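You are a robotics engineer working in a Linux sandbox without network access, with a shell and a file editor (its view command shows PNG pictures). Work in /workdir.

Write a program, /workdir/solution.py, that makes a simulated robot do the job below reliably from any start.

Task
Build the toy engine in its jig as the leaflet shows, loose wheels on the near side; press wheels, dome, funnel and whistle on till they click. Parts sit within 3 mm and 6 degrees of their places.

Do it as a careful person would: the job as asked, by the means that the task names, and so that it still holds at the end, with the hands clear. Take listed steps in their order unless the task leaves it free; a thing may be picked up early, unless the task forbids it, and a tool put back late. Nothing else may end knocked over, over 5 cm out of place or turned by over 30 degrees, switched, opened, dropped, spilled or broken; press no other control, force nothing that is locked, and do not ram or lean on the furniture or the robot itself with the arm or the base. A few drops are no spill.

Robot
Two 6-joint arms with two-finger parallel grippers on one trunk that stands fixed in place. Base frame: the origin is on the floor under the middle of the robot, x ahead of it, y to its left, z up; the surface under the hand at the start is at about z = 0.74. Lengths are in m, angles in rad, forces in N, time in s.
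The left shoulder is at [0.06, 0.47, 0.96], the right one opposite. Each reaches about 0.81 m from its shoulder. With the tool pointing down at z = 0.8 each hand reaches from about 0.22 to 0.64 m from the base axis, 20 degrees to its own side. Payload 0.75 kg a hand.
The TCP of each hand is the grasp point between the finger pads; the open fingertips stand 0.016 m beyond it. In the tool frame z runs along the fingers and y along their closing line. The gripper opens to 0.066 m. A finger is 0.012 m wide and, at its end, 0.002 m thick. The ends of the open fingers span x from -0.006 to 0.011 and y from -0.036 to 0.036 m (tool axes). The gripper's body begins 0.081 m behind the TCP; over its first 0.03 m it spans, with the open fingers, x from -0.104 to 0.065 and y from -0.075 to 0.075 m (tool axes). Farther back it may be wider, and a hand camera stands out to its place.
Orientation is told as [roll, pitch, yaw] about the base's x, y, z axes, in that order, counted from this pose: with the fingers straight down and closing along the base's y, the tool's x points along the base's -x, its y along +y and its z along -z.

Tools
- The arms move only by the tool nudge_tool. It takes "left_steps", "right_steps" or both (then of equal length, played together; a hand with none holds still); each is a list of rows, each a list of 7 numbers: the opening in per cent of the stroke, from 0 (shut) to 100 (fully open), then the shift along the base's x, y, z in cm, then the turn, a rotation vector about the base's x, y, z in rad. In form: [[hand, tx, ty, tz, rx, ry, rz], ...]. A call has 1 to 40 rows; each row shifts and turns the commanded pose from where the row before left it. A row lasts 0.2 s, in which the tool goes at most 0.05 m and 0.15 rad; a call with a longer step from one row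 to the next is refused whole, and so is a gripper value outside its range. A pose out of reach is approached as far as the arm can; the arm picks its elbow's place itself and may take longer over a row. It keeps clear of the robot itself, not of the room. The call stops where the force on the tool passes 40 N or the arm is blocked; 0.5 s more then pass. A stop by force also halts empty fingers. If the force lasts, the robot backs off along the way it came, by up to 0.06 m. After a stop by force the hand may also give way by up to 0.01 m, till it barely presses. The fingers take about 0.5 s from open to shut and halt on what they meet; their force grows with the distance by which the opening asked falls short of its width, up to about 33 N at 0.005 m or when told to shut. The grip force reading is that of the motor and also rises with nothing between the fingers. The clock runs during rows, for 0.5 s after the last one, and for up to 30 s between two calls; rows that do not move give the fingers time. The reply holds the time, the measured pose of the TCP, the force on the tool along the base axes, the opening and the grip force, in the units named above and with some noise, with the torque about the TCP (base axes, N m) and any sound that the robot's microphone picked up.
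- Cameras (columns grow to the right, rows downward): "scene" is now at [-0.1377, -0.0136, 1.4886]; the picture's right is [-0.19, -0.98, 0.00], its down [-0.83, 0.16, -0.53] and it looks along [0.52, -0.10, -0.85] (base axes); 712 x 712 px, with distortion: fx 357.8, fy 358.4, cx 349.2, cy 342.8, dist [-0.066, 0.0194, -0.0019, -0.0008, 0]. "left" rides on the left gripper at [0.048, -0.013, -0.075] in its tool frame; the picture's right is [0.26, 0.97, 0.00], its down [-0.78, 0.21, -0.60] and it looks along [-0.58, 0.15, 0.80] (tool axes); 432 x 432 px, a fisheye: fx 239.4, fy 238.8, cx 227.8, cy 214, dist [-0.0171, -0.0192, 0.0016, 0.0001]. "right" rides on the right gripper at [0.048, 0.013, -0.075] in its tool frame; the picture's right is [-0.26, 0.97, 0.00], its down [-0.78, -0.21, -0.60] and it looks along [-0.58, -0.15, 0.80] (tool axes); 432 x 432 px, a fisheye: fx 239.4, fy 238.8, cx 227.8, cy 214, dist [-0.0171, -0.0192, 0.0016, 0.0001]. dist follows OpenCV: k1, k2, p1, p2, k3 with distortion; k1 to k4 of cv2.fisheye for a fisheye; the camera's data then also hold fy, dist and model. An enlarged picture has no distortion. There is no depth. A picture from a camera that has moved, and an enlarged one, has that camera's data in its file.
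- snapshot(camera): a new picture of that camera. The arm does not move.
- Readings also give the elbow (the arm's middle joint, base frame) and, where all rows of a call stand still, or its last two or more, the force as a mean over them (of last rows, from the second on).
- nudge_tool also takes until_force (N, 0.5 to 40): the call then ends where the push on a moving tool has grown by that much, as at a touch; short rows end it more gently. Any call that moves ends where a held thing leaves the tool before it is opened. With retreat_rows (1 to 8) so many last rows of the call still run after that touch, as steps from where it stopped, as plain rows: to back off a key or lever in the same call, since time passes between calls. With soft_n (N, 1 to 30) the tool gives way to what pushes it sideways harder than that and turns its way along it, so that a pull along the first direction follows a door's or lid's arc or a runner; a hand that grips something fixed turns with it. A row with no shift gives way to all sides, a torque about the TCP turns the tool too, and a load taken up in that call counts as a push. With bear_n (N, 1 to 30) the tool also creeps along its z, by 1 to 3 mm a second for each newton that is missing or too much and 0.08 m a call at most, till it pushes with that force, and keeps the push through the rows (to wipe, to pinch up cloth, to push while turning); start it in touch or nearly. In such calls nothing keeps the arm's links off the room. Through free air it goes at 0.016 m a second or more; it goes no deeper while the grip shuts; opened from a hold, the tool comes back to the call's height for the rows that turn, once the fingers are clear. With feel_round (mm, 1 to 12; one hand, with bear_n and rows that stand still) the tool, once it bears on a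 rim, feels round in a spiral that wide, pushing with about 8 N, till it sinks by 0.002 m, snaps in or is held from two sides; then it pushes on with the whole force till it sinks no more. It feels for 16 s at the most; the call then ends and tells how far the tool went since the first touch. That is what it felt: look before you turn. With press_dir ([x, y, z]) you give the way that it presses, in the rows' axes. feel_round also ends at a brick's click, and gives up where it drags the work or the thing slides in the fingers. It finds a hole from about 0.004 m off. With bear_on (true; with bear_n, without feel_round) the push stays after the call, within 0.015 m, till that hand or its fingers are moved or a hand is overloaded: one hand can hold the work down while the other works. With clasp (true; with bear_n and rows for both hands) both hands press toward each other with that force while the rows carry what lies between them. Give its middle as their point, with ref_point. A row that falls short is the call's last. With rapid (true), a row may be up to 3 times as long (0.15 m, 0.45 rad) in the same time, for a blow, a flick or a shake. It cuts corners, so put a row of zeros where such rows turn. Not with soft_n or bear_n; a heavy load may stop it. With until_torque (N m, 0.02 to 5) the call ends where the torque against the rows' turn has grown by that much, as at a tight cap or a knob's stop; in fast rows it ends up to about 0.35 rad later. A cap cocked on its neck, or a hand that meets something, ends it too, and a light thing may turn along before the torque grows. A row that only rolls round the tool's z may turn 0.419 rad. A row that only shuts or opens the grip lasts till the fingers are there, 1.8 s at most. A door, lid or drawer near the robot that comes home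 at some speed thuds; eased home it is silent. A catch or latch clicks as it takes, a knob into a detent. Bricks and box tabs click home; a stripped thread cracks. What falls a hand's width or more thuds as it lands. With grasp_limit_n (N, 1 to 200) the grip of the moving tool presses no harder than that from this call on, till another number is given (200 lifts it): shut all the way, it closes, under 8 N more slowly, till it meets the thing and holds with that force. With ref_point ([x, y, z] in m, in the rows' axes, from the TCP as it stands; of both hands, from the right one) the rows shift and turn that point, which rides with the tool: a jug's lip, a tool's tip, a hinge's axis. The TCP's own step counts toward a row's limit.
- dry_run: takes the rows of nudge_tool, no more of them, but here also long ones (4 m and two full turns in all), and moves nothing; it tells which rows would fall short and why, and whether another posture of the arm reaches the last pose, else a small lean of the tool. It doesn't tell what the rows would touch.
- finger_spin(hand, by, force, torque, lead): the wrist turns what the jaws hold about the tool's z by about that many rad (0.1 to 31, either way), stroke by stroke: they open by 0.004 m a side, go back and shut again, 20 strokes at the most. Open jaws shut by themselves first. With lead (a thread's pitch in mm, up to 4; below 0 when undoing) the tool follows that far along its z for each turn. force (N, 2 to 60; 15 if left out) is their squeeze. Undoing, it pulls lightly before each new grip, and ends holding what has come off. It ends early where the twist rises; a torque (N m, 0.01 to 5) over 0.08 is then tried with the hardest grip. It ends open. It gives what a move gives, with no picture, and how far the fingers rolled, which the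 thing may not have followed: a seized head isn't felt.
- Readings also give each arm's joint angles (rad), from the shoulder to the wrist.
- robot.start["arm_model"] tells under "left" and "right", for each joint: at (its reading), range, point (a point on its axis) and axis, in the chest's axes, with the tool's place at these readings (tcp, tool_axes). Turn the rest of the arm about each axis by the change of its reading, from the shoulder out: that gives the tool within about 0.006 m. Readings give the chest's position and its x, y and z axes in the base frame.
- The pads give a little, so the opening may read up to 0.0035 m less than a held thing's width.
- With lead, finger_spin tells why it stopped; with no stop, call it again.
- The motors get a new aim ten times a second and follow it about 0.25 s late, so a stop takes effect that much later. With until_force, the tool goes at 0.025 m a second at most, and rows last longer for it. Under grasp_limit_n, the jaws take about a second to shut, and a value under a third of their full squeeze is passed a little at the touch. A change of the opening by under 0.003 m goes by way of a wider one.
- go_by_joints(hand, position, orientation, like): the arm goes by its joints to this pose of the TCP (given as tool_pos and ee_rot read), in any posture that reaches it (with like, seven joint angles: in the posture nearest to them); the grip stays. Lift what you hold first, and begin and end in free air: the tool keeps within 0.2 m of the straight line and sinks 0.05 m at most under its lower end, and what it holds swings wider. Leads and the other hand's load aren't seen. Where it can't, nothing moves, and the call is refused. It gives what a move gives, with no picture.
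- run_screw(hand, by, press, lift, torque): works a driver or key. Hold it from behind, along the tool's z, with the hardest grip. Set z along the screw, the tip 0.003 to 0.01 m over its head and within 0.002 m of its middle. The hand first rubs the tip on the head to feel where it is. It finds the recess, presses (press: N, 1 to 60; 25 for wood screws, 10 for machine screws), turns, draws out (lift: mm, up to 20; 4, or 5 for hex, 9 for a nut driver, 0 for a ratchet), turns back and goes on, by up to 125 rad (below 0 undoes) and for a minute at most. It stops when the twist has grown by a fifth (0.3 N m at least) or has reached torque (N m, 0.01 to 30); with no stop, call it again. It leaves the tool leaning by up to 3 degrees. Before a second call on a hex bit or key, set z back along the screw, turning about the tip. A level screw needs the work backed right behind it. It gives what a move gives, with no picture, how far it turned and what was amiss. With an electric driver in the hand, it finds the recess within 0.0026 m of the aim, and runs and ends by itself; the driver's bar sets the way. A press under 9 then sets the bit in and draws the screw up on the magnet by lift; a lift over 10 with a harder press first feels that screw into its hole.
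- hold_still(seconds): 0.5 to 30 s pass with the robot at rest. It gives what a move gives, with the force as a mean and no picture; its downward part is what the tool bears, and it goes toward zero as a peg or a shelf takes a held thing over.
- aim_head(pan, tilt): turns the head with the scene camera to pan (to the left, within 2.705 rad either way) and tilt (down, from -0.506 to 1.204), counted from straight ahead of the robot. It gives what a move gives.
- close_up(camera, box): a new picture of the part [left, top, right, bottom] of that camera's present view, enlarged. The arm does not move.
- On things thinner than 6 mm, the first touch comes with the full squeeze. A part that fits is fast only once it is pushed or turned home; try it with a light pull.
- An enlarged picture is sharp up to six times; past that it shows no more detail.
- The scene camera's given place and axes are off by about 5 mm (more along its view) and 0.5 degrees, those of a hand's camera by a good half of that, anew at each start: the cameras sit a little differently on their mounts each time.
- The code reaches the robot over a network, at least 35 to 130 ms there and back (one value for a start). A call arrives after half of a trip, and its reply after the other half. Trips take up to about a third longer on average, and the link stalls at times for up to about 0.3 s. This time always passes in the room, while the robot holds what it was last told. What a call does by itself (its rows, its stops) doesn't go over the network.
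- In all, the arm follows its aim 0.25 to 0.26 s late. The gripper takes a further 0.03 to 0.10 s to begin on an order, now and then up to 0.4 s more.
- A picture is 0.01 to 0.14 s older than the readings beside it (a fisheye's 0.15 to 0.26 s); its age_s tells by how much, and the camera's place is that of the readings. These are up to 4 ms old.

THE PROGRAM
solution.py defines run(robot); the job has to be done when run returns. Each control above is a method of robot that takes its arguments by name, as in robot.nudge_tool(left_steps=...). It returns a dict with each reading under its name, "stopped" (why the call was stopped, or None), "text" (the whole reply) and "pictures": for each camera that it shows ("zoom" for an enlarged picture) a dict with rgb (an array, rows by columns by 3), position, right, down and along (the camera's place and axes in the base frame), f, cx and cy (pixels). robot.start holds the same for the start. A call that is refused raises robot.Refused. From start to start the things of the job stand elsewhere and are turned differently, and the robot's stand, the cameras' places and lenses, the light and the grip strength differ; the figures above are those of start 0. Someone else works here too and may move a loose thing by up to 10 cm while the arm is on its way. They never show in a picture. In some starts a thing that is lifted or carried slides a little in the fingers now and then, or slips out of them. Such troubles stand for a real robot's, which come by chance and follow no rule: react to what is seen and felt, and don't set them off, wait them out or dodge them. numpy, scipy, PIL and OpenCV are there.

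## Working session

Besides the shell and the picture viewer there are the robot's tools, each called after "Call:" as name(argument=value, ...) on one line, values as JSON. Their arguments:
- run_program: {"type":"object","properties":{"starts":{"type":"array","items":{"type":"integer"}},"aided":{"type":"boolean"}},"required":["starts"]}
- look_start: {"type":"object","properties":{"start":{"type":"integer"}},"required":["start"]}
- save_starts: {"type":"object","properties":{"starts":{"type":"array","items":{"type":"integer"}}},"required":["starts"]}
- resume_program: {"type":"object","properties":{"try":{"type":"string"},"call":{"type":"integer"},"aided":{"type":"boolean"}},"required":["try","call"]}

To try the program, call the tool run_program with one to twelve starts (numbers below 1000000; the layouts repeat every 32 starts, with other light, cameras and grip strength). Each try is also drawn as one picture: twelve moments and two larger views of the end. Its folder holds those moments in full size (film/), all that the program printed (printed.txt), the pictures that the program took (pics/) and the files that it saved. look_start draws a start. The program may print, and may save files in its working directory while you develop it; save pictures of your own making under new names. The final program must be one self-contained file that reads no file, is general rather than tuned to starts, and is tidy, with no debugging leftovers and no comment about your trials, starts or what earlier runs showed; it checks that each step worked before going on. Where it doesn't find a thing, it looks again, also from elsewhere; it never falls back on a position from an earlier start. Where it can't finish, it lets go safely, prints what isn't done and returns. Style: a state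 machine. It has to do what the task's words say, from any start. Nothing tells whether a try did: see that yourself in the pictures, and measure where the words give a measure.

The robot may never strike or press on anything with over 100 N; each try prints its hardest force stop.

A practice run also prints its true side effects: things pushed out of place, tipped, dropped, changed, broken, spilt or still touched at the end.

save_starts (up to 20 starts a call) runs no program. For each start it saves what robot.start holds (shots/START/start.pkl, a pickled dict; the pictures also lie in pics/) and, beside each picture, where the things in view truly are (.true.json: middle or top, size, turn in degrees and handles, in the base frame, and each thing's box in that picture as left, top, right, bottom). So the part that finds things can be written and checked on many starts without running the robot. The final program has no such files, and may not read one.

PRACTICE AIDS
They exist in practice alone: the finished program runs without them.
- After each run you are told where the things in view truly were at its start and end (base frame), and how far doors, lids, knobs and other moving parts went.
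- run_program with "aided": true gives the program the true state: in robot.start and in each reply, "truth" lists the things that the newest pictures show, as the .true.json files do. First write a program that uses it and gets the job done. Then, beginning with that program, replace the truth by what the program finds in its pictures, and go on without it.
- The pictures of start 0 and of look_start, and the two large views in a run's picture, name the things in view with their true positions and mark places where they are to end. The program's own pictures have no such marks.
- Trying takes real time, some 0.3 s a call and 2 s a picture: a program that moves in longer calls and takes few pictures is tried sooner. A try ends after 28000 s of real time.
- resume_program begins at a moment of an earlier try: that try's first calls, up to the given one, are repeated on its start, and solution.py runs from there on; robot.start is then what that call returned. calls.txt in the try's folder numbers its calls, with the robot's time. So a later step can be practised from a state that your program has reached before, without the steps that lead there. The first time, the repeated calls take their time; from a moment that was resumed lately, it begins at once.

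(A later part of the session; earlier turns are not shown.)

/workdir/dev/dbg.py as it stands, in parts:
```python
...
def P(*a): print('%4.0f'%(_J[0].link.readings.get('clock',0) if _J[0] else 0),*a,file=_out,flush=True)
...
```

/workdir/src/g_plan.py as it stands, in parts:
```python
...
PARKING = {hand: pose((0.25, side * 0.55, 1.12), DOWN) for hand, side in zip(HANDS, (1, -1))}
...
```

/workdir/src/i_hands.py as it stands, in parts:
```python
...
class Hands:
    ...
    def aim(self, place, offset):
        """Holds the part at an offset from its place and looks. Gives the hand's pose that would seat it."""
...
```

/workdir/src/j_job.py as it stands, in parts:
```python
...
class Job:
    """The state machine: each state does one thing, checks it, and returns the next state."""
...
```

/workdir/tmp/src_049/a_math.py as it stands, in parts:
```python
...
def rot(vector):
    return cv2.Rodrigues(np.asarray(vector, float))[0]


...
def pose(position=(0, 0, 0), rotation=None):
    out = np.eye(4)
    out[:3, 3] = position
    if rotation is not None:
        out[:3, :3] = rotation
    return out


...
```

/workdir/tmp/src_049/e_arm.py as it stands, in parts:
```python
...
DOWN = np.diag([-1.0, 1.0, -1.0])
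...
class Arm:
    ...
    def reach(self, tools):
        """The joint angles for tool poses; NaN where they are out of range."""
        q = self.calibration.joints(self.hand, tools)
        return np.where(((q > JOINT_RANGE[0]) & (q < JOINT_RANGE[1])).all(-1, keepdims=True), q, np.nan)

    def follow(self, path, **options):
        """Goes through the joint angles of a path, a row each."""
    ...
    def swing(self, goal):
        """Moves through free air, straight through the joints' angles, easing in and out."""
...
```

```bash
cd /workdir; cat src/i_hands.py
```

```text
# ----------------------------------------------------------------------------- handling

RETRY_OFFSETS = np.array([(0, 0, 0), (0, 0, 0), (0, 1.3, 0.012), (0, -1.3, -0.012), (1.3, 0, -0.012), (-1.3, 0, 0.012)]) * (MM, MM, 1)


class Load:
    """A part in the fingers. hold is where the hand is seen to be in the part's frame, and taken is where it closed."""

    def __init__(self, arm, thing, grasp, hold):
        self.arm, self.thing, self.grasp, self.hold, self.taken = arm, thing, grasp, hold, hold

    @property
    def place(self):
        return self.arm.tool @ inv(self.hold)

    @property
    def firm(self):
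        return -5 * MM < self.arm.gap - self.grasp.width < 3 * MM


class Hands:
    """What the arms can do with the parts. One arm works at a time, while the other is parked."""

    def __init__(self, link, eyes, arms, world):
        self.link, self.eyes, self.arms, self.world = link, eyes, arms, world
        self.calibrated, self.out, self.load, self.way_out = set(), None, None, None

    def along(self, vector):
        """A vector of the jig's frame in the world."""
        return self.world.jig[:3, :3] @ vector

    def park(self):
        if self.out:
            self.travel(self.out, PARKING[self.out.hand], self.out.opening)
            self.out = None

    def travel(self, arm, tool, opening=0.0):
        """Takes the hand to a pose by a way that clears everything, once the other arm is out of the way."""
        if self.out is not arm:
            self.park()
            self.out = arm
        goal = arm.calibration.joints(arm.hand, tool)
        if not np.isfinite(goal).all():
            raise Trouble(f"a pose is out of the {arm.hand} arm's reach")
        load = self.load.thing.kind.bodies(inv(self.load.hold)) if self.load else []
        cluster = Cluster(hand_bodies(np.eye(4), arm.gap) + (load or finger_bodies(np.eye(4), opening)))
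        planner = Planner(self.world, self.arms, self.world.bodies(self.load and self.load.thing))
        self.way_out = None
        for posture in planner.route(arm, cluster, goal, 0.02 if arm in self.calibrated else 0.045):
            if norm(posture - arm.goal) > 0.005:
                arm.swing(posture)
            arm.opening = opening

    def outlooks(self, arm, point, count):
        """Postures, well above everything, in which the hand's camera looks at a point."""
        random, planner, postures = np.random.default_rng(0), Planner(self.world, self.arms, self.world.bodies()), []
        toward = unit((SHOULDERS[arm.hand] - point) * (1, 1, 0))
        for _ in range(20 * count):
            place = point + toward * random.uniform(0, 0.3) + random.uniform((-0.1, -0.1, 0.12), (0.1, 0.1, 0.26))
            tool = pose(place, rot(np.r_[random.normal(0, 0.45, 2), 0]) @ rot(Z * random.uniform(-np.pi, np.pi)) @ DOWN)
            camera, q = tool @ CAMERA_MOUNTS[arm.hand], arm.reach(tool)
            if strain(q) < 2 and camera[:3, 2] @ unit(point + Z * 0.04 - camera[:3, 3]) > 0.88 and len(postures) < count:
                room, height = planner.clearance(arm, hand_cluster(66), q, 0.05)
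                postures += [(q, tool, point - camera[:3, 3])] if room >= 0.05 and height > 0.11 else []
        return postures

    def calibrate(self, arm):
        """Looks at the jig from the postures that tell the most about the arm, and at the fingers."""
        def worth(k):
            distance = norm(postures[k][2])
            noise = np.repeat([distance ** 2 * 0.01, distance * 0.008], 3) ** 2
            return np.linalg.slogdet(arm.calibration.camera_doubt(arm.hand, postures[k][0]) / noise + np.eye(6))[1]

        postures, seen = self.outlooks(arm, self.world.jig[:3, 3], 150), 0
        for gap in [FULL_GAP, 0.02, 0.04] * 4:
            if seen < 7 and postures:
                self.travel(arm, postures.pop(max(range(len(postures)), key=worth))[1], opening=gap)
                view = self.eyes.hand_view(arm)
                seen += self.eyes.sight_engine(arm, view) is not None
                self.eyes.sight_fingers(arm, view)
        if seen < 4:
            raise Trouble(f"the {arm.hand} hand's camera does not find the jig")
        self.calibrated.add(arm)

    def sweep(self, fallen):
        """Looks over the table with the hands' cameras till all parts are found, first where the head cannot see."""
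        jig = self.world.jig[:3, 3]
        for places in ([(-0.2, 0.12), (-0.2, 0.38)], [(0.1, 0.08), (0.12, 0.38), (-0.05, 0.3)]):
            for (arm, side), (x, y) in itertools.product(zip(self.arms, (1, -1)), places):
                point = jig + (x, side * y, 0)
                if self.world.missing() and (postures := self.outlooks(arm, point, 60)):
                    self.travel(arm, min(postures, key=lambda posture: unit(posture[2])[2])[1], opening=FULL_GAP)
                    self.world.things += self.eyes.search(self.eyes.hand_view(arm), point, 0.2, self.world.missing(), fallen)

    def grasp(self, thing, choice):
        """Closes the fingers on a part. Tells whether it still lay where the choice was made for."""
        arm, grasp, turn = choice.arm, choice.grasp, inv(thing.pose) @ choice.place
        self.travel(arm, shifted(choice.tool @ BACK, Z * 0.025), opening=grasp.opening)
        for doubt, back in ((3 * MM, 0.022), (1 * MM, 0.004)):
            view = self.eyes.hand_view(arm)
            if not self.eyes.locate_loose(arm, view, thing, doubt, 12 * doubt):
                found = self.eyes.search(view, thing.middle, 0.14, [thing.kind], True, without=thing)
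                if not found:
                    self.world.things.remove(thing)
                    raise Trouble(f"the {thing.kind.name} is not where it was")
                thing.pose = found[0].pose
                self.withdraw()
                return False
            target = thing.pose @ turn @ grasp.tool
            self.way_out = target @ BACK
            arm.glide(target @ pose(-Z * back))
        arm.settle(target @ pose(-Z * back), tolerance(1.5, 1.5, 1.5, 0.03), PADS)
        arm.settle(target, tolerance(1, 1, 0.8, 0.03), PADS)
        arm.set_gap(0)
        off, closing = difference(inv(thing.pose @ turn) @ arm.tool, grasp.tool), grasp.tool[:3, 1]
        hold = stepped(grasp.tool, np.r_[off[:3] - closing * (off[:3] @ closing), closing * (off[3:] @ closing)])
        load = Load(arm, thing, grasp, hold)
        if not load.firm:
            arm.set_gap(grasp.opening)
            grasp.cost += 1
            raise Trouble(f"the fingers did not close squarely on the {thing.kind.name}")
        self.load, self.way_out = load, shifted(arm.tool, Z * LIFT)
        return True

    def withdraw(self):
        """Takes the hand out of the narrow place where it is, if it is in one."""
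        if self.way_out is not None:
            target, self.way_out = self.way_out, None
            self.out.glide(target)

    def let_go(self, relaxed=True):
        """Opens the fingers so far that they keep as clear of the part as of its neighbours."""
        load, arm = self.load, self.load.arm
        planner = Planner(self.world, self.arms, self.world.bodies(load.thing))

        def room(gap):
            cluster = hand_cluster(round(gap / MM))
            return min([(gap - load.grasp.width) / 2] + [planner.obstacles.clearance(cluster, arm.tool @ back, 0.01) + 1 * MM
                                                         for back in (np.eye(4), BACK)])

        if relaxed:
            arm.relax()
        load.thing.pose = load.place
        self.load, self.way_out = None, arm.tool @ BACK
        arm.set_gap(max(np.linspace(load.grasp.release, min(load.grasp.width + 0.022, FULL_GAP), 8), key=room))
        self.withdraw()

    def look(self, seat=np.eye(4)):
        """Sees how the part is held. Gives its seat on the engine, as the same picture shows it."""
        load, view = self.load, self.eyes.hand_view(self.load.arm)
        load.thing.pose = load.place
        fix = self.eyes.sight_engine(load.arm, view)
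        close = self.eyes.enlarged(load.arm.hand, view, load.thing.middle, 0.035) if load.thing.kind is AXLE else view
        if not (load.firm and self.eyes.sight_held(close, load)):
            raise Trouble(f"the {load.thing.kind.name} is not in the fingers as it was")
        return view, seat if fix is None else fix @ seat

    def set_down(self, choice):
        """Lowers the part till the table bears it; from higher up if it does not show how it is held."""
        load, arm = self.load, self.load.arm
        self.travel(arm, pose(Z * 0.035) @ choice.place @ load.hold)
        doubt = 1.5 * MM if self.eyes.sight_held(self.eyes.hand_view(arm), load) else 0.012
        target = choice.place @ load.hold
        self.way_out = shifted(target, Z * LIFT)
        arm.glide(shifted(target, Z * (4 * MM + 2 * doubt)))
        arm.advance(target, PADS, -Z, -doubt, 2.5 * MM, 2.5 * MM)
        self.let_go()
        load.thing.pose, load.thing.relays = choice.place, load.thing.relays + 1
        if not self.eyes.locate_loose(arm, self.eyes.hand_view(arm), load.thing, 3 * MM, 0.2):
            raise Trouble(f"the {load.thing.kind.name} does not lie as it was set down")

    def unload(self):
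        """Backs the hand out and sets down what it holds; a part that has left the fingers counts as missing."""
        self.withdraw()
        load = self.load
        if load and not load.firm:
            self.load = None
            self.world.things.remove(load.thing)
        elif load:
            load.thing.pose = load.place
            plan = plan_unloading(self.world, self.arms, load.thing, Choice(0, load.arm, load.grasp.slid(load.hold), load.place))
            if not plan:
                raise Trouble(f"there is no place to put the {load.thing.kind.name} down")
            self.set_down(plan.put)

    def rake(self, plan):
        """Slides the footplate out against a part and back."""
        arm = self.load.arm
        start = self.way_out = shifted(arm.tool, Z * 3 * MM)
        plan.raked.relays += 1
        arm.glide(start)
        arm.glide(shifted(start, plan.put.tool[:3, 3] - plan.pick.tool[:3, 3]), 0.007)
        arm.glide(start, 0.012)
        arm.advance(start, PADS, -Z, -4 * MM, 2 * MM, 1.5 * MM)
        self.let_go()

    def hover(self, step, choice, offset):
        """Brings the part to an offset from its place. Gives that place, in a turn that suits how it is now held."""
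        load = self.load
        for _ in range(3):
            place = pose(-Z * step.short) @ choice.place
            self.travel(load.arm, pose(self.along(offset)) @ place @ load.hold)
            view, _ = self.look()
            if (np.abs(difference(load.hold, choice.grasp.tool)) < tolerance(2, 2, 2, 0.04)).all():
                break
            planner = Planner(self.world, [load.arm], self.world.bodies(load.thing))
            choices = planner.fits(step, [(load.arm, load.grasp.slid(load.hold))]).ranked(1)
            if not choices:
                raise Trouble(f"the {step.kind.name} has slid too far in the fingers")
            choice = choices[0]
            if norm(difference(pose(-Z * step.short) @ choice.place, place)) < 0.01:
                break
        return view, place

    def fit(self, step, choice):
        """Lowers the part onto the engine, searching a little if it lands on a rim. A cap is then pressed home."""
        load, arm = self.load, self.load.arm
        _, place = self.hover(step, choice, step.aside + Z * (step.catches[0] + 0.012))
        self.way_out, middle = arm.tool, apply(self.world.jig, (0, step.y, step.place[2, 3]))
        self.link.clicked()
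        for x, y, turn in RETRY_OFFSETS:
            seated = self.aim(place, self.along(step.aside) + Z * (step.catches[0] + 0.005))
            target, point = motion(np.r_[self.along(step.aside) + (x, y, 0), 0, 0, turn], middle) @ seated, apply(inv(seated), middle)
            if self.lower(step, target, point):
                break
            arm.relax()
            arm.advance(shifted(arm.tool, Z * (step.catches[0] + arm.miss(target, point)[2])), point, Z, 0, 5 * MM, 8 * MM, gain=0.3)
        else:
            raise Trouble(f"{step} does not go in")
        if step.kind in CAPS:
            load.thing.home = self.press(arm, apply(inv(load.hold), load.thing.kind.middle))
        if step.kind is AXLE:
            self.rest_axle(seated)
        self.let_go(relaxed=step.kind is not AXLE)
        load.thing.pose, load.thing.step = place, step

    def aim(self, place, offset):
        """Holds the part at an offset from its place and looks. Gives the hand's pose that would seat it."""
        load = self.load
        for _ in range(3):
            load.arm.glide(pose(offset) @ place @ load.hold)
            hold = load.hold
            seat = self.look(place)[1]
            if (np.abs(difference(load.hold, hold)) < tolerance(3, 3, 3, 0.04)).all():
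                return seat @ load.hold
        raise Trouble(f"the {load.thing.kind.name} keeps sliding in the fingers")

    def lower(self, step, target, point):
        """Goes down past each catch in short strides, easing off where the part binds. Tells whether it got past them all."""
        arm = self.load.arm

        def descend(height, stride, patience, gain=0.7, enough=0.0):
            return arm.advance(target, point, -Z, height, stride, patience, gain) or -arm.miss(target, point)[2] < enough

        def slide(height, gain):
            for stride in (4 * MM if step.kind is ROOF else 8 * MM, 3 * MM, 3 * MM):
                if descend(height, stride, 8 * MM, gain, enough=height + 2 * MM):
                    return True
                arm.relax()
            return False

        for catch in step.catches:
            if not slide(catch + 2.5 * MM, 0.7):
                return False
            arm.settle(shifted(target, Z * (catch + 2 * MM)), tolerance(0.5, 0.5, 2, 0.008), point, tries=3)
            past = functools.partial(descend, max(catch - 5 * MM, step.short), 2 * MM, 4 * MM, enough=catch - 3.5 * MM)
            if not (past() or step.kind is KEEPER and arm.rub(point, self.along(Y * 1 * MM)) and past(gain=0)):
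                return False
        if step.kind is AXLE:
            return slide(3 * MM, 0.3)
        if slide(max(3 * MM, step.short), 0.3):
            descend(step.short or -1.5 * MM, 1.5 * MM, 2.5 * MM, gain=0)
        return True

    def rest_axle(self, level):
        """An axle only just balances in its slot: its wheel end is laid down first, and drawn lightly against the chassis."""
        arm, across = self.load.arm, self.along(Y)
        dipped = motion(np.r_[Z * 1 * MM - across * (arm.miss(level, PADS)[:3] @ across), across * 3 * DEG], apply(level, PADS)) @ level
        arm.glide(shifted(dipped, self.along(np.array([2.5, 0, 1]) * MM)))
        if arm.advance(dipped, PADS, self.along(-X), 0.4 * MM, 1.5 * MM, 4 * MM, gain=0.5):
            arm.advance(dipped, PADS, self.along(-X), -2.5 * MM, 1.2 * MM, 1.8 * MM, gain=0.5)

    def press(self, arm, point):
        """Bears down harder and harder. Tells whether something has clicked."""
        for force in (5, 9, 14, 20):
            arm.bear(-Z * force, point)
            if self.link.clicked():
                return True
        return False

    def thread(self, step, choice):
        """Slides the wheel onto its axle, which is watched through the wheel's hole."""
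        load, arm, axle = self.load, self.load.arm, self.world.in_line(AXLE, step)
        view, place = self.hover(step, choice, np.array([-0.025, 0, 0.042]))
        seen = self.eyes.sight_axle(self.eyes.enlarged(arm.hand, view, apply(axle.pose, Z * 0.06), 0.016), axle, 0.4)

        def before_end(distance):
            turn = rot(turn_between(place[:3, 2], axle.pose[:3, 2]))
            return pose(apply(axle.pose, Z * (AXLE.height + distance)), turn @ place[:3, :3]) @ load.hold

        self.way_out, fine = before_end(0.018), tolerance(0.6, 0.2, 0.2, 0.005)
        arm.glide(before_end(0.014))
        arm.settle(before_end(0.009), tolerance(2, 1, 1, 0.015), inv(load.hold)[:3, 3], tries=4)
        for allowed in np.linspace(0.45, 1.4, 10) * MM:
            seen, point = self.eyes.sight_through_wheel(load, axle) or seen, inv(load.hold)[:3, 3]
            miss, way = arm.miss(before_end(0), point)[:3], -axle.pose[:3, 2]
            left = miss @ way
            if left < 3.5 * MM and not seen:
                raise Trouble(f"{axle.step} does not show through the wheel")
            if left < 3.5 * MM and norm(miss - way * left) < allowed:
                break
            arm.steer(arm.miss(before_end(max(left - 4 * MM, 2.3 * MM)), point), point, fine)
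        else:
            raise Trouble(f"{step} does not line up with its axle")
        arm.steer(0.5 * np.r_[miss - way * left, 0, 0, 0], point, fine, way * (left + 3.5 * MM))
        start, end = arm.tool, pose(self.along(np.array([-2.3, 0, 0.5]) * MM)) @ place @ load.hold
        for share in (0.3, 0.65, 1):
            arm.steer(arm.miss(stepped(start, difference(end, start) * share), point), point, fine)
        self.let_go()
        load.thing.pose, load.thing.step, axle.pose = place, step, self.world.jig @ axle.step.place

    def poke(self, thing, hub, radius, stroke):
        """Pushes a part toward its place with the shut fingers, and stays there. Tells how far short they came to rest."""
        thing.pose = self.world.jig @ thing.step.place
        choice = Planner(self.world, self.arms, self.world.bodies(thing)).pokes(thing, apply(thing.pose, hub), radius, stroke)
        if not choice:
            return None
        arm, start = choice.arm, shifted(choice.tool, -stroke)
        self.travel(arm, shifted(start, Z * 0.025))
        self.way_out = arm.tool
        self.eyes.sight_engine(arm, self.eyes.hand_view(arm), without=thing)
        arm.glide(shifted(start, Z * 5 * MM))
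        arm.settle(start, tolerance(1.5, 1.5, 1, 0.03), PADS, tries=3)
        arm.advance(choice.tool, PADS, unit(stroke), -5 * MM, 3 * MM, 4.5 * MM)
        return arm.miss(choice.tool, PADS)[:3] @ unit(stroke)

    def push_flush(self, axle):
        """Pushes an axle in till its fixed wheel lies against the chassis."""
        if self.poke(axle, np.zeros(3), 0.015, self.along(-X * 0.011)) is not None:
            self.out.relax()
            self.out.shift(self.along(X * 4 * MM))
            self.withdraw()

    def push_down(self, thing):
        """Pushes a part down from above, beside the peg if that stands out of it."""
        top = Z * thing.kind.height + X * 0.013 * (thing.kind in (SMOKEBOX, CAB, ROOF))
        high = max(0, thing.middle[2] - apply(self.world.jig @ thing.step.place, thing.kind.middle)[2])
        self.link.clicked()
        if (short := self.poke(thing, top, 0, -Z * (high + 8 * MM))) is None:
            raise Trouble(f"no hand can get at {thing.step} to press it")
        thing.home = self.press(self.out, PADS) if thing.kind in CAPS else abs(short) < 2.5 * MM
        self.out.relax()
        self.withdraw()
        if short < -3.5 * MM and not thing.home:
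            self.world.things.remove(thing)
            raise Trouble(f"the fingers do not feel {thing.step}")

    def pinch(self, wheel, bearing, grip):
        """Presses a wheel onto its axle: one fingertip bears on the far wheel's tread while the other closes on the hub."""
        world, axle = self.world, self.world.in_line(AXLE, wheel.step)
        others = [body for thing in world.things if thing not in (wheel, axle) for body in thing.bodies]
        choice = Planner(world, self.arms, world.fixtures() + [Body(JIG, world.jig)] + others).pinches(wheel.step)
        if not choice:
            raise Trouble(f"no hand can get at {wheel.step} to press it")
        arm, outward, tip = choice.arm, choice.place[:3, 2], inv(choice.grasp.tool)[:3, 3]
        astride = shifted(choice.tool, self.along(-X * 4 * MM))
        self.travel(arm, shifted(astride, outward * 0.028), opening=FULL_GAP)
        self.way_out = arm.tool
        arm.settle(shifted(astride, outward * 0.028), tolerance(1, 2, 2, 0.02), tip, tries=2)
        arm.advance(astride, tip, -outward, 7 * MM, 5 * MM, 5 * MM)
        view = self.eyes.hand_view(arm)
        self.eyes.sight_engine(arm, view)
        wheel.pose = world.jig @ shifted(wheel.step.place, -X * 2 * MM)
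        if not self.eyes.locate(view, wheel, spread_of((2 * MM, 0.4 * MM, 0.4 * MM), 0), 0.5):
            raise Trouble(f"{wheel.step} does not show")
        hub = apply(inv(world.jig) @ wheel.pose, Z * WHEEL.height)[0]
        target = shifted(choice.tool, self.along(X * (hub + 0.0357)))
        arm.settle(shifted(target, outward * 3 * MM), tolerance(0.5, 1, 1, 0.01), tip)
        arm.settle(shifted(target, outward * 0.5 * MM), tolerance(0.4, 0.8, 0.5, 0.01), tip)
        self.link.clicked()
        for force, drag in ((2.5, 2), (5, 4), (8, 5), (bearing, 5.5)):
            arm.bear(-outward * force - self.along(X) * drag, tip)
        arm.set_gap(arm.gap - 6.5 * MM, grip)
        arm.relax()
        arm.set_gap(FULL_GAP)
        self.withdraw()
        wheel.home = axle.home = self.link.clicked()
        if wheel.home:
            wheel.pose = world.jig @ wheel.step.place

    def inspect(self, thing):
        """Checks, with the hand that has just let go, that a part is on the engine, and whether it is right down."""
        view, level = self.eyes.hand_view(self.out), thing.middle[2]
        self.eyes.sight_engine(self.out, view, without=thing)
        if not (thing.home or self.eyes.sight_seated(view, thing)):
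            raise Trouble(f"{thing.step} does not show in its place")
        if thing.kind not in (AXLE, WHEEL, *CAPS):
            thing.home = thing.middle[2] < level + 2.5 * MM
        if thing.home:
            thing.pose = self.world.jig @ thing.step.place
```

```bash
cd /workdir; cat src/j_job.py; cat dev/dbg.py; cat dev/mk.py
```

```text
# ----------------------------------------------------------------------------- the job

SETBACKS_A_STEP = 8
PINCH_FORCES = ((12, 9), (18, 14), (22, 16))


class Job:
    """The state machine: each state does one thing, checks it, and returns the next state."""

    def __init__(self, robot):
        self.link, self.world = Link(robot), World()
        calibration = Calibration(np.array([0.48, 0, TABLE + 0.04]))
        self.arms = [Arm(self.link, hand, calibration) for hand in HANDS]
        self.eyes = Eyes(self.link, self.world)
        self.hands = Hands(self.link, self.eyes, self.arms, self.world)
        self.plan, self.unsure, self.setbacks = None, False, Counter()

    def run(self, state):
        while state:
            try:
                state = state()
            except Trouble as trouble:
                print(f"Setback: {trouble}.")
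                self.setbacks[self.world.next_step] += 1
                state = self.recover if self.setbacks[self.world.next_step] <= SETBACKS_A_STEP else self.give_up

    def start(self):
        """Clears the view and finds the jig, turning the head if need be, and then the parts."""
        for arm in self.arms:
            arm.swing(arm.reach(PARKING[arm.hand]))
        for pan in (None, 0.0, 0.3, -0.3):
            if pan is not None:
                self.link.call("aim_head", pan=pan, tilt=1.0)
            if self.eyes.find_jig():
                self.eyes.survey(fallen=False)
                return self.calibrate
        self.world.jig = None
        raise Trouble("the jig is not to be seen")

    def calibrate(self):
        for arm in self.arms[::-1]:
            if arm not in self.hands.calibrated:
                self.hands.calibrate(arm)
        self.hands.sweep(fallen=False)
        return self.choose

    def choose(self):
        world, step = self.world, self.world.next_step
        if len(self.hands.calibrated) < len(self.arms):
            return self.calibrate
        if self.unsure:
            return self.survey
        if world.unsecured() and not any(map(world.lacks, STEPS[:6])):
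            return self.press
        if step is None:
            return self.finish
        self.plan = (step is STEPS[0] or step.kind is PLATE) and plan_ahead(world, self.arms, step) or plan_step(world, self.arms, step)
        if not self.plan:
            raise Trouble(f"there is no way to fit {step}")
        return self.pick

    def pick(self):
        if not self.hands.grasp(self.plan.thing, self.plan.pick):
            return self.choose
        if self.plan.raked:
            return self.rake
        self.hands.withdraw()
        return self.fit if self.plan.step else self.set_down

    def set_down(self):
        self.hands.set_down(self.plan.put)
        return self.choose

    def rake(self):
        self.hands.rake(self.plan)
        return self.survey

    def fit(self):
        (self.hands.thread if self.plan.step.kind is WHEEL else self.hands.fit)(self.plan.step, self.plan.put)
        return self.inspect

    def inspect(self):
        self.hands.inspect(self.plan.thing)
        return self.choose

    def press(self):
        """Presses home a part that has not clicked or is not right down, harder at each try."""
        thing = self.world.unsecured()[0]
        thing.presses += 1
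        if thing.kind is WHEEL:
            self.hands.push_flush(self.world.in_line(AXLE, thing.step))
            self.hands.pinch(thing, *PINCH_FORCES[min(thing.presses, len(PINCH_FORCES)) - 1])
        else:
            self.hands.push_down(thing)
        if not thing.home and thing.presses > 1:
            raise Trouble(f"{thing.step} does not go home")
        return self.choose

    def survey(self):
        self.hands.park()
        self.eyes.survey(fallen=True)
        self.hands.sweep(fallen=True)
        if (step := self.world.next_step) and step.kind in self.world.missing():
            self.hands.park()
            self.eyes.sight_lost(step)
        self.unsure = False
        return self.choose

    def recover(self):
        """Backs the hand out, and puts down what it still holds."""
        if self.world.jig is None:
            return self.start
        self.unsure = True
        self.hands.unload()
        return self.choose

    def finish(self):
        self.hands.park()
        view = self.eyes.engine_view(self.eyes.head_view())
        unseen = [str(thing.step) for thing in self.world.things if thing.kind in (WHEEL, *CAPS) and not self.eyes.sight_seated(view, thing)]
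        print("The engine is built." if not unseen else f"All is fitted, but the last picture does not confirm {', '.join(unseen)}.")

    def give_up(self):
        """Lets go safely and tells what is not done."""
        for action in (self.hands.unload, self.hands.unload, self.hands.park) if self.world.jig is not None else ():
            with contextlib.suppress(Trouble):
                action()
        print("Not done:", ", ".join(str(step) for step in STEPS if self.world.lacks(step) or not self.world.part_of(step).home))


def run(robot):
    job = Job(robot)
    job.run(job.start)

import pickle,time,sys,traceback,os,io
from PIL import Image
np.set_printoptions(precision=2,suppress=True,linewidth=200)
_out=open('o.txt','w'); _n=[0]; _J=[None]; _calls=[0]; _t0=time.time()
def P(*a): print('%4.0f'%(_J[0].link.readings.get('clock',0) if _J[0] else 0),*a,file=_out,flush=True)
def mm(v): return np.round(np.asarray(v)*1e3,1)
_vi=View.__init__
def _view(self,p): _vi(self,p); self.rgb=np.asarray(p['rgb']); self.picture=p; _n[0]+=1; self.number=_n[0]
View.__init__=_view
_mi=Match.__init__; _last=[None]; _all=[]
def _match(self,views,bodies,hiders,pivot,spread,plain=False):
    _mi(self,views,bodies,hiders,pivot,spread,plain); v=views[0]; _last[0]=self; _all.append(self.score)
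    if v.fingers or bodies[0].colour!='white' and len(views)==1 and spread.shape[1] in (3,5) and abs(spread[2]).max()>0:
        o=Outline(v,bodies,hiders,self.motion); v.drawn=getattr(v,'drawn',[])+[(v.project(apply(self.motion,o.points)),o.rim,self.score)]
        s=648/v.rgb.shape[1]; im=cv2.resize(v.rgb,None,fx=s,fy=s,interpolation=cv2.INTER_CUBIC)
        for k,(uv,rim,sc) in enumerate(v.drawn[-4:]):
            col=[(0,255,0),(255,0,255),(0,255,255),(255,255,0)][k%4]
            for u,w in uv: cv2.circle(im,(int(((u+.5)*s-.5)*16),int(((w+.5)*s-.5)*16)),11,col,-1,cv2.LINE_AA,4)
            cv2.putText(im,'%.2f'%sc,(5,60+20*k),0,.6,col,2)
        Image.fromarray(im).save('v%03d.jpg'%v.number,quality=85)
Match.__init__=_match
def wrapm(cls,name,after):
    f=getattr(cls,name)
    def g(self,*a,**k):
        pre=after.__defaults__[0](self,*a,**k) if after.__defaults__ else None
        r=f(self,*a,**k); after(self,r,a,k,*([pre] if after.__defaults__ else [])); return r
    setattr(cls,name,g)
def sc(): m=_last[0]; return 'v%d %.2f/%d'%(m.views[0].number,m.score,m.count)
wrapm(Eyes,'sight_engine',lambda s,r,a,k: P('  engine',sc(),'none' if r is None else mm(apply(r,s.world.jig[:3,3]+Z*.07)-s.world.jig[:3,3]-Z*.07)))
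wrapm(Eyes,'locate',lambda s,r,a,k,pre=lambda s,v,t,*a,**k:t.pose: P('  locate',a[1].kind.name,sc(),bool(r),mm(difference(a[1].pose,pre))))
wrapm(Eyes,'sight_held',lambda s,r,a,k,pre=lambda s,v,l:(l.taken,len(_all)): P('  held v%d'%a[0].number,' '.join('%.2f'%m for m in _all[pre[1]:]),'n',_last[0].count,r,'SLID' if a[1].taken is not pre[0] else '',mm(difference(inv(a[1].hold),inv(pre[0]))),'gap',mm(a[1].arm.gap)))
wrapm(Eyes,'sight_axle',lambda s,r,a,k: P('  axle',sc(),bool(r),'tip',mm(apply(inv(s.world.jig)@a[1].pose,Z*.066)),'tilt %.1f'%np.degrees(np.arcsin(a[1].pose[2,2]))))
wrapm(Eyes,'sight_through_wheel',lambda s,r,a,k: P('  bore',sc(),r,'tip in wheel',mm(apply(inv(a[0].place)@a[1].pose,Z*.066)),'in jig',mm(apply(inv(s.world.jig)@a[1].pose,Z*.066))))
wrapm(Eyes,'search',lambda s,r,a,k: P('  search v%d'%a[0].number,[(t.kind.name,mm(t.middle).round()) for t in r]))
wrapm(Eyes,'survey',lambda s,r,a,k: (P('  survey missing',[x.name for x in s.world.missing()],'fallen',[(t.kind.name,mm(t.middle).round()) for t in s.world.loose_things() if not t.upright]),
   os.path.exists('world.pkl') or pickle.dump((s.world.jig,s.world.leaflet,[(t.kind.name,t.pose) for t in s.world.things]),open('world.pkl','wb'))))
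wrapm(Arm,'advance',lambda s,r,a,k,pre=lambda *a,**k:_calls[0]: _calls[0]>pre and P('  adv',r,'n',_calls[0]-pre,'end',mm(a[3]),'miss',mm(s.miss(a[0],a[1])),'lag',mm(s.tool[:3,3]-s.calibration.tool(s.hand,s.goal)[:3,3])))
wrapm(Arm,'settle',lambda s,r,a,k,pre=lambda *a,**k:_calls[0]: P('  settle n',_calls[0]-pre,mm(s.miss(a[0],a[2]))))
wrapm(Arm,'bear',lambda s,r,a,k,pre=lambda s,f,p:apply(s.tool,p): norm(a[0])>0 and P('  bear',a[0],'moved',mm(apply(s.tool,a[1])-pre),'F',s.link.readings[s.hand+'_force']))
wrapm(Arm,'set_gap',lambda s,r,a,k: P('  gap',mm(a[0]),'->',mm(s.gap)))
_lc=Link.call
def _call(self,control,**a):
    try: r=_lc(self,control,**a)
    finally: _calls[0]+=1
    if KEEP:
        rec=dict(r,pictures={c:dict(p,rgb=cv2.imencode('.png',np.asarray(p['rgb']))[1]) for c,p in (r.get('pictures') or {}).items()}); rec.pop('arm_model',0)
        with open('replies.pkl','ab') as f: pickle.dump((_calls[0],control,rec),f)
    extra=[l for l in r['text'].splitlines() if not l.startswith(('clock','left_','right_','chest','head','left joints allow','right joints allow'))]
    if control not in ('snapshot','close_up') and extra: P('  #%d'%_calls[0],control,' | '.join(extra)[:260])
    return r
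Link.call=_call
_shared={}
def _refs():
    d={('kind',k.name):k for k in {s.kind for s in STEPS}}; d.update({('step',i):s for i,s in enumerate(STEPS)}); return d
class _Pk(pickle.Pickler):
    def persistent_id(s,o):
        if o is s.robot: return 'robot'
        if isinstance(o,Kind): return ('kind',o.name)
        if isinstance(o,Step): return ('step',STEPS.index(o))
        if isinstance(o,type) and globals().get(o.__name__) is o and o.__module__==Job.__module__: return ('class',o.__name__)
def save(job,state):
    keep={k:job.link.readings.pop(k) for k in ('pictures','truth','arm_model') if k in job.link.readings}
    with open('s%04d.pkl'%_calls[0],'wb') as f: p=_Pk(f); p.robot=job.link.robot; p.dump((job,state,_calls[0],_n[0]))
    job.link.readings.update(keep)
def restore(robot,path):
    u=type('U',(pickle.Unpickler,),dict(persistent_load=lambda s,k: robot if k=='robot' else globals()[k[1]] if k[0]=='class' else _refs()[tuple(k)]))(open(path,'rb'))
    job,state,_calls[0],_n[0]=u.load(); job.link.readings.update(robot.start); _J[0]=job; return job,state
def lean(c): return round(np.degrees(np.arccos(-c.tool[2,2])))
def true(job,name='',near=None):
    t=job.link.readings.get('truth',[]); t=t.get('things',[]) if isinstance(t,dict) else t
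    return [(x['name'][-8:],x['centre'],x.get('tilt'),x.get('yaw')) for x in t if name in x['name'] and (near is None or norm(np.array(x['centre'])-near)<.05)]
_base=[0]; STOP=[lambda job,name:False]; HALT=[False]
class Halt(Exception): pass
def _state(name):
    f=getattr(Job,name)
    def g(self):
        _J[0]=self
        if name in ('choose','fit','press','recover','pick'): save(self,name)
        if STOP[0](self,name) or HALT[0] and name=='recover' and sum(self.setbacks.values())>=_base[0]+HALT[0]: raise Halt()
        P(name.upper(),'call',_calls[0],'real %.0f'%(time.time()-_t0)) if name!='choose' else 0
        t=time.time()
        try: r=f(self)
        except Trouble as e: P('TROUBLE',e); raise
        if name=='choose' and r==self.pick:
            p=self.plan; P(f'PLAN s{_calls[0]} [{self.world.next_step}] {p.thing.kind.name} at {mm(p.thing.middle[:2]).round()} {p.pick.arm.hand} lean {lean(p.pick)}>{lean(p.put)} w {mm(p.pick.grasp.width)} cost {p.pick.cost:.1f}+{p.put.cost:.1f}','FIT' if p.step else 'RAKE' if p.raked else f'to {mm(p.put.place[:2,3]).round()}','%.0fs'%(time.time()-t))
        return r
    setattr(Job,name,g)
for _s in [k for k,v in vars(Job).items() if callable(v) and v.__code__.co_argcount==1 and k not in('unpressed','unfinished')]: _state(_s)
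RESUME=[None]
def run(robot):
    try:
        if RESUME[0]: job,state=restore(robot,RESUME[0]); state=getattr(job,state); _base[0]=sum(job.setbacks.values())
        else: job=Job(robot); state=job.start
        job.run(state)
    except Halt: P('HALT')
    except Exception: P(traceback.format_exc()); print('CRASH')
    P('END calls',_calls[0],'views',_n[0],'real %.0f'%(time.time()-_t0),'cpu %.0f'%time.process_time())
TRACE=[False]
def _tr(s,r,a,k):
    if TRACE[0] and k:
        J=inv(_J[0].world.jig); t=s.tool; g=s.calibration.tool(s.hand,s.goal); am=s.calibration.tool(s.hand,s.aim+sag_and_friction(s.hand,s.goal)[0])
        print('      f%d'%_calls[0],'pads',mm(apply(J@t,PADS)),'lag',mm(apply(t,PADS)-apply(g,PADS)),'dq',mm(s.q-s.goal).round(),'sides',s.sides.astype(int),'F',s.link.readings[s.hand+'_force'],'gap',mm(s.gap),file=_out,flush=True)
wrapm(Arm,'follow',_tr)
wrapm(Hands,'poke',lambda s,r,a,k: P('  poke',a[0].step,s.out.hand,round(np.degrees(np.arccos(-s.out.tool[2,2]))),None if r is None else mm(r)))
wrapm(Eyes,'review',lambda s,r,a,k: P('  review: unsecured',[str(t.step) for t in s.world.unsecured()]))
"""mk.py [halt] [keep] [stop=N] [resume=run/call] [x=file]"""
import sys,glob
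a=dict((x.split('=',1)+[''])[:2] for x in sys.argv[1:])
s=''.join(open(f).read() for f in sorted(glob.glob('/workdir/src/*.py')))
if 'clean' not in a:
    s+='\nKEEP=%r\n'%('keep' in a)+open('/workdir/dev/dbg.py').read()
    if 'halt' in a: s+='HALT[0]=%s\n'%(a['halt'] or 1)
    if 'trace' in a: s+='TRACE[0]=True\n'
    if 'stop' in a: s+=f'STOP[0]=lambda job,name: name=="choose" and job.world.next_step is not None and STEPS.index(job.world.next_step)>={a["stop"]} and ({a["stop"]}<6 or not job.world.unsecured())\n'
    if 'resume' in a: r,c=a['resume'].split('/'); s+=f'RESUME[0]="/workdir/runs/{r}/s{int(c):04d}.pkl"\n'
    for x in a.get('x','').split(',') if 'x' in a else (): s+=open('/workdir/dev/'+x).read()
open('/workdir/solution.py','w').write(s.rstrip('\n')+'\n'); compile(s,'solution.py','exec'); print(len(s.splitlines()),'lines')
```

```bash
cd /workdir; cat dev/x4.py; cat dev/series.py
```

```text
def run(robot):
    job=Job(robot); _J[0]=job; log=[]; rnd=np.random.default_rng(1)
    for a in job.arms: a.swing(a.reach(PARKING[a.hand]))
    for a,side in zip(job.arms,(1,-1)):
        for k,(p,R) in enumerate((((0.42,0.0,0.97),rot(Z*-side*0.5)@rot(-Y*0.9)@DOWN),((0.45,side*0.15,0.95),rot(Z*-side*1.2)@rot(-Y*0.3)@DOWN))):
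            a.swing(a.reach(pose(p,R))); q0=a.goal.copy()
            for i in range(60):
                size=(0.0015,0.003,0.008)[i//20]
                g=a.goal+rnd.normal(0,size,6)*(1,1,1,2,2,2)+0.1*(q0-a.goal)
                a.follow([g],soft_n=30); log.append((a.hand,k,a.goal.copy(),a.sides.copy(),a.aim.copy(),a.q.copy(),0))
                if i%10==9:
                    job.link.call('hold_still',seconds=1.0); a.read(); log.append((a.hand,k,a.goal.copy(),a.sides.copy(),a.aim.copy(),a.q.copy(),1))
        a.swing(a.reach(PARKING[a.hand]))
    pickle.dump(log,open('log.pkl','wb'))
exec(open('/workdir/dev/lib.py').read())
im=np.full((900,1440,3),255,np.uint8)
log=pickle.load(open(sys.argv[1],'rb'))
hand,k=sys.argv[2],int(sys.argv[3])
L=[l for l in log if l[0]==hand and l[1]==k][:44]
aim=np.array([l[4]+sag_and_friction(hand,l[2])[0] for l in L]); q=np.array([l[5] for l in L]); goal=np.array([l[2] for l in L])
for j in range(6):
    x0,y0=j%2*720+10,j//2*300+150; m=aim[:,j].mean(); s=130/np.abs(aim[:,j]-m).max()
    for v,c in ((aim[:,j]-m,(255,0,0)),(q[:,j]-q[:,j].mean(),(0,0,255)),(goal[:,j]-m,(0,180,0))):
        pts=np.c_[x0+np.arange(len(v))*16,y0-v*s].astype(np.int32); cv2.polylines(im,[pts],False,c,1,cv2.LINE_AA)
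        for p in pts: cv2.circle(im,tuple(map(int,p)),2,c,-1)
    cv2.putText(im,'j%d +-%.0f mrad'%(j,130/s*1e3),(x0,y0-130),0,.5,(0,0,0))
Image.fromarray(im).save('/workdir/tmp/m.png')
```

```bash
cd /workdir; cat > dev/x4.py <<'E'
def run(robot):
    job=Job(robot); _J[0]=job; log=[]
    for a in job.arms: a.swing(a.reach(PARKING[a.hand]))
    for a,side in zip(job.arms,(1,-1)):
        for k,(p,R) in enumerate((((0.42,0.0,0.97),rot(Z*-side*0.5)@rot(-Y*0.9)@DOWN),)):
          for mode,(rows,opt) in enumerate(((1,dict(soft_n=30)),(1,{}),(3,dict(soft_n=30)),(3,{}),(1,dict(until_force=40)),(1,dict(until_torque=5)))):
            rnd=np.random.default_rng(1)
            a.swing(a.reach(pose(np.array(p)+Z*0.03,R))); a.swing(a.reach(pose(p,R))); q0=a.goal.copy()
            for i in range(40):
                size=(0.0015,0.004)[i//20]
                g=a.goal+rnd.normal(0,size,6)*(1,1,1,2,2,2)+0.1*(q0-a.goal); t=job.link.readings['clock']
                try: a.follow(np.linspace(a.goal,g,rows+1)[1:],**opt)
                except Trouble as e: P(mode,e); break
                log.append((a.hand,mode,a.goal.copy(),a.sides.copy(),a.aim.copy(),a.q.copy(),job.link.readings['clock']-t))
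        a.swing(a.reach(PARKING[a.hand]))
    pickle.dump(log,open('log.pkl','wb'))
E
python3 dev/mk.py x=x4.py; cat dev/lib.py
```

```text
2569 lines
import os; os.environ['OMP_NUM_THREADS']='1'; os.environ['OPENBLAS_NUM_THREADS']='1'
import glob,json,pickle,time,sys
from PIL import Image
for _f in sorted(glob.glob('/workdir/src/*.py')): exec(compile(open(_f).read(),_f,'exec'))
np.set_printoptions(precision=2,suppress=True,linewidth=170)
def load(run,n):
    f=glob.glob(f'/workdir/runs/{run}/pics/{n:03d}_*.png' if isinstance(n,int) else f'/workdir/runs/{run}/pics/{n}.png')[0]
    p=json.load(open(f[:-4]+'.json')); p['rgb']=np.array(Image.open(f).convert('RGB')); return p
def names_of(run): return [f.split('/')[-1][:-4] for f in sorted(glob.glob(f'/workdir/runs/{run}/pics/*.png'))]
def tile(ims,cols,out='/workdir/tmp/m.png'):
    while len(ims)%cols: ims=ims+[ims[0]*0]
    Image.fromarray(np.vstack([np.hstack(ims[i:i+cols]) for i in range(0,len(ims),cols)])).save(out)
def dots(im,uv,col,s=1,r=12):
    for u,w in uv: cv2.circle(im,(int(((u+.5)*s-.5)*16),int(((w+.5)*s-.5)*16)),r,col,-1,cv2.LINE_AA,4)
KINDS=list(dict.fromkeys(s.kind for s in STEPS))
def kind_of(name): return next((k for k in KINDS[::-1] if name.endswith(k.name)),None)
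def truth(st):
    d={}
    for f in sorted(glob.glob(f'/workdir/shots/{st}/pics/*.true.json')):
        for t in json.load(open(f))['things']: d[t['name'],tuple(t['centre'])]=t
    return list(d.values())
def overlay(v,rgb,bodies,s=1,hiders=(),im=None,col=(0,255,0)):
    if im is None: im=cv2.resize(rgb,None,fx=s,fy=s,interpolation=cv2.INTER_CUBIC)
    o=Outline(v,bodies,list(hiders),np.eye(4),spacing=4/s); dots(im,v.project(o.points),col,s,11); return im
def hand_views(run,ns):
    out=[]
    for n in ns:
        d=pickle.load(open(f'/workdir/runs/{run}/v{n:03d}.pkl','rb')); v=View(d['picture']); v.pose=d['pose']; v.mat=d['mat']; v.rgb=np.asarray(d['picture']['rgb'])
        w=World(d['jig']); w.leaflet=d['leaflet']
        for nm,p,f in d['things']: t=Thing(kind_of(nm),p); t.fitted=f; w.things.append(t)
        v.fingers=finger_bodies(d['tool'],d['gap']); v.world=w; v.tool=d['tool']; v.gap=d['gap']; v.n=n; out.append(v)
    return out
def register(v,s=.004,a=.02):
    m=Match([v],v.world.engine(),v.fingers+v.world.loose(),v.eye,spread_of(s,a)); v.pose=inv(m.motion)@v.pose; v.fingers=finger_bodies(inv(m.motion)@v.tool,v.gap); return m.score
def mm(v): return np.round(np.asarray(v)*1e3,1)
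```

Call:
run_program(starts=[8,14])

```text
start 8: the program ran to its end; ended at 533 s after 508 calls; force stops 0; side effects: none; picture: runs/052_start8/film.png
truly, at the start (base frame, m): wheeled axle middle [0.541, 0.361, 0.773], turned 130.0 degrees; walnut keeper middle [0.523, 0.16, 0.749], turned 174.0 degrees; wheeled axle middle [0.402, 0.193, 0.773], turned 144.0 degrees; walnut keeper middle [0.232, 0.18, 0.749], turned 56.0 degrees; wheeled axle middle [0.249, 0.266, 0.773], turned -94.0 degrees; walnut keeper middle [0.347, 0.094, 0.749], turned 30.0 degrees; yellow buffer beam middle [0.578, 0.09, 0.75], turned -24.0 degrees; walnut footplate middle [0.311, -0.09, 0.745], turned -103.0 degrees; green boiler middle [0.554, -0.256, 0.762], turned -102.0 degrees; black smokebox middle [0.492, -0.514, 0.762], turned 109.0 degrees; blue cab middle [0.316, -0.393, 0.773], turned 43.0 degrees; white cab roof middle [0.361, -0.278, 0.745], turned 152.0 degrees; loose red wheel middle [0.567, 0.005, 0.746], turned -154.0 degrees; loose red wheel middle [0.581, 0.269, 0.746], turned -10.0 degrees; loose red wheel middle [0.361, 0.287, 0.746], turned -33.0 degrees; yellow dome middle [0.439, -0.254, 0.752], turned 57.0 degrees
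truly, at the end (base frame, m): wheeled axle middle [0.541, 0.361, 0.773], turned 130.0 degrees; walnut keeper middle [0.523, 0.16, 0.749], turned 174.0 degrees; wheeled axle middle [0.402, 0.193, 0.773], turned 144.0 degrees; walnut keeper middle [0.232, 0.18, 0.749], turned 56.0 degrees; wheeled axle middle [0.249, 0.266, 0.773], turned -94.0 degrees; walnut keeper middle [0.347, 0.094, 0.749], turned 30.0 degrees; yellow buffer beam middle [0.578, 0.09, 0.75], turned -24.0 degrees; walnut footplate middle [0.311, -0.09, 0.745], turned -103.0 degrees; green boiler middle [0.554, -0.256, 0.762], turned -102.0 degrees; black smokebox middle [0.492, -0.514, 0.762], turned 109.0 degrees; blue cab middle [0.316, -0.393, 0.773], turned 43.0 degrees; white cab roof middle [0.361, -0.278, 0.745], turned 152.0 degrees; loose red wheel middle [0.567, 0.005, 0.746], turned -154.0 degrees; loose red wheel middle [0.581, 0.269, 0.746], turned -10.0 degrees; loose red wheel middle [0.361, 0.287, 0.746], turned -33.0 degrees; yellow dome middle [0.439, -0.254, 0.752], turned 57.0 degrees

start 14: the program ran to its end; ended at 550 s after 508 calls; force stops 0; side effects: none; picture: runs/052_start14/film.png
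truly, at the start (base frame, m): wheeled axle middle [0.656, 0.237, 0.773], turned 55.0 degrees; walnut keeper middle [0.503, 0.092, 0.749], turned 39.0 degrees; wheeled axle middle [0.31, 0.258, 0.773], turned -109.0 degrees; walnut keeper middle [0.287, 0.071, 0.749], turned -120.0 degrees; wheeled axle middle [0.568, 0.226, 0.773], turned -128.0 degrees; walnut keeper middle [0.389, 0.005, 0.749], turned -29.0 degrees; yellow buffer beam middle [0.324, 0.175, 0.75], turned -150.0 degrees; yellow buffer beam middle [0.556, -0.162, 0.75], turned 6.0 degrees; walnut footplate middle [0.351, -0.226, 0.745], turned 141.0 degrees; green boiler middle [0.58, -0.304, 0.762], turned 128.0 degrees; black smokebox middle [0.484, -0.466, 0.762], turned -126.0 degrees; blue cab middle [0.357, -0.539, 0.773], turned -62.0 degrees; white cab roof middle [0.264, -0.411, 0.745], turned 127.0 degrees; loose red wheel middle [0.584, -0.048, 0.746], turned 68.0 degrees; loose red wheel middle [0.411, 0.136, 0.746], turned -142.0 degrees; loose red wheel middle [0.435, 0.257, 0.746], turned -177.0 degrees
truly, at the end (base frame, m): wheeled axle middle [0.656, 0.237, 0.773], turned 55.0 degrees; walnut keeper middle [0.503, 0.092, 0.749], turned 39.0 degrees; wheeled axle middle [0.31, 0.258, 0.773], turned -109.0 degrees; walnut keeper middle [0.287, 0.071, 0.749], turned -120.0 degrees; wheeled axle middle [0.568, 0.226, 0.773], turned -128.0 degrees; walnut keeper middle [0.389, 0.005, 0.749], turned -29.0 degrees; yellow buffer beam middle [0.324, 0.175, 0.75], turned -150.0 degrees; yellow buffer beam middle [0.556, -0.162, 0.75], turned 6.0 degrees; walnut footplate middle [0.351, -0.226, 0.745], turned 141.0 degrees; green boiler middle [0.58, -0.304, 0.762], turned 128.0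 degrees; black smokebox middle [0.484, -0.466, 0.762], turned -126.0 degrees; blue cab middle [0.357, -0.539, 0.773], turned -62.0 degrees; white cab roof middle [0.264, -0.411, 0.745], turned 127.0 degrees; loose red wheel middle [0.584, -0.048, 0.746], turned 68.0 degrees; loose red wheel middle [0.411, 0.136, 0.746], turned -142.0 degrees; loose red wheel middle [0.435, 0.257, 0.746], turned -177.0 degrees
```

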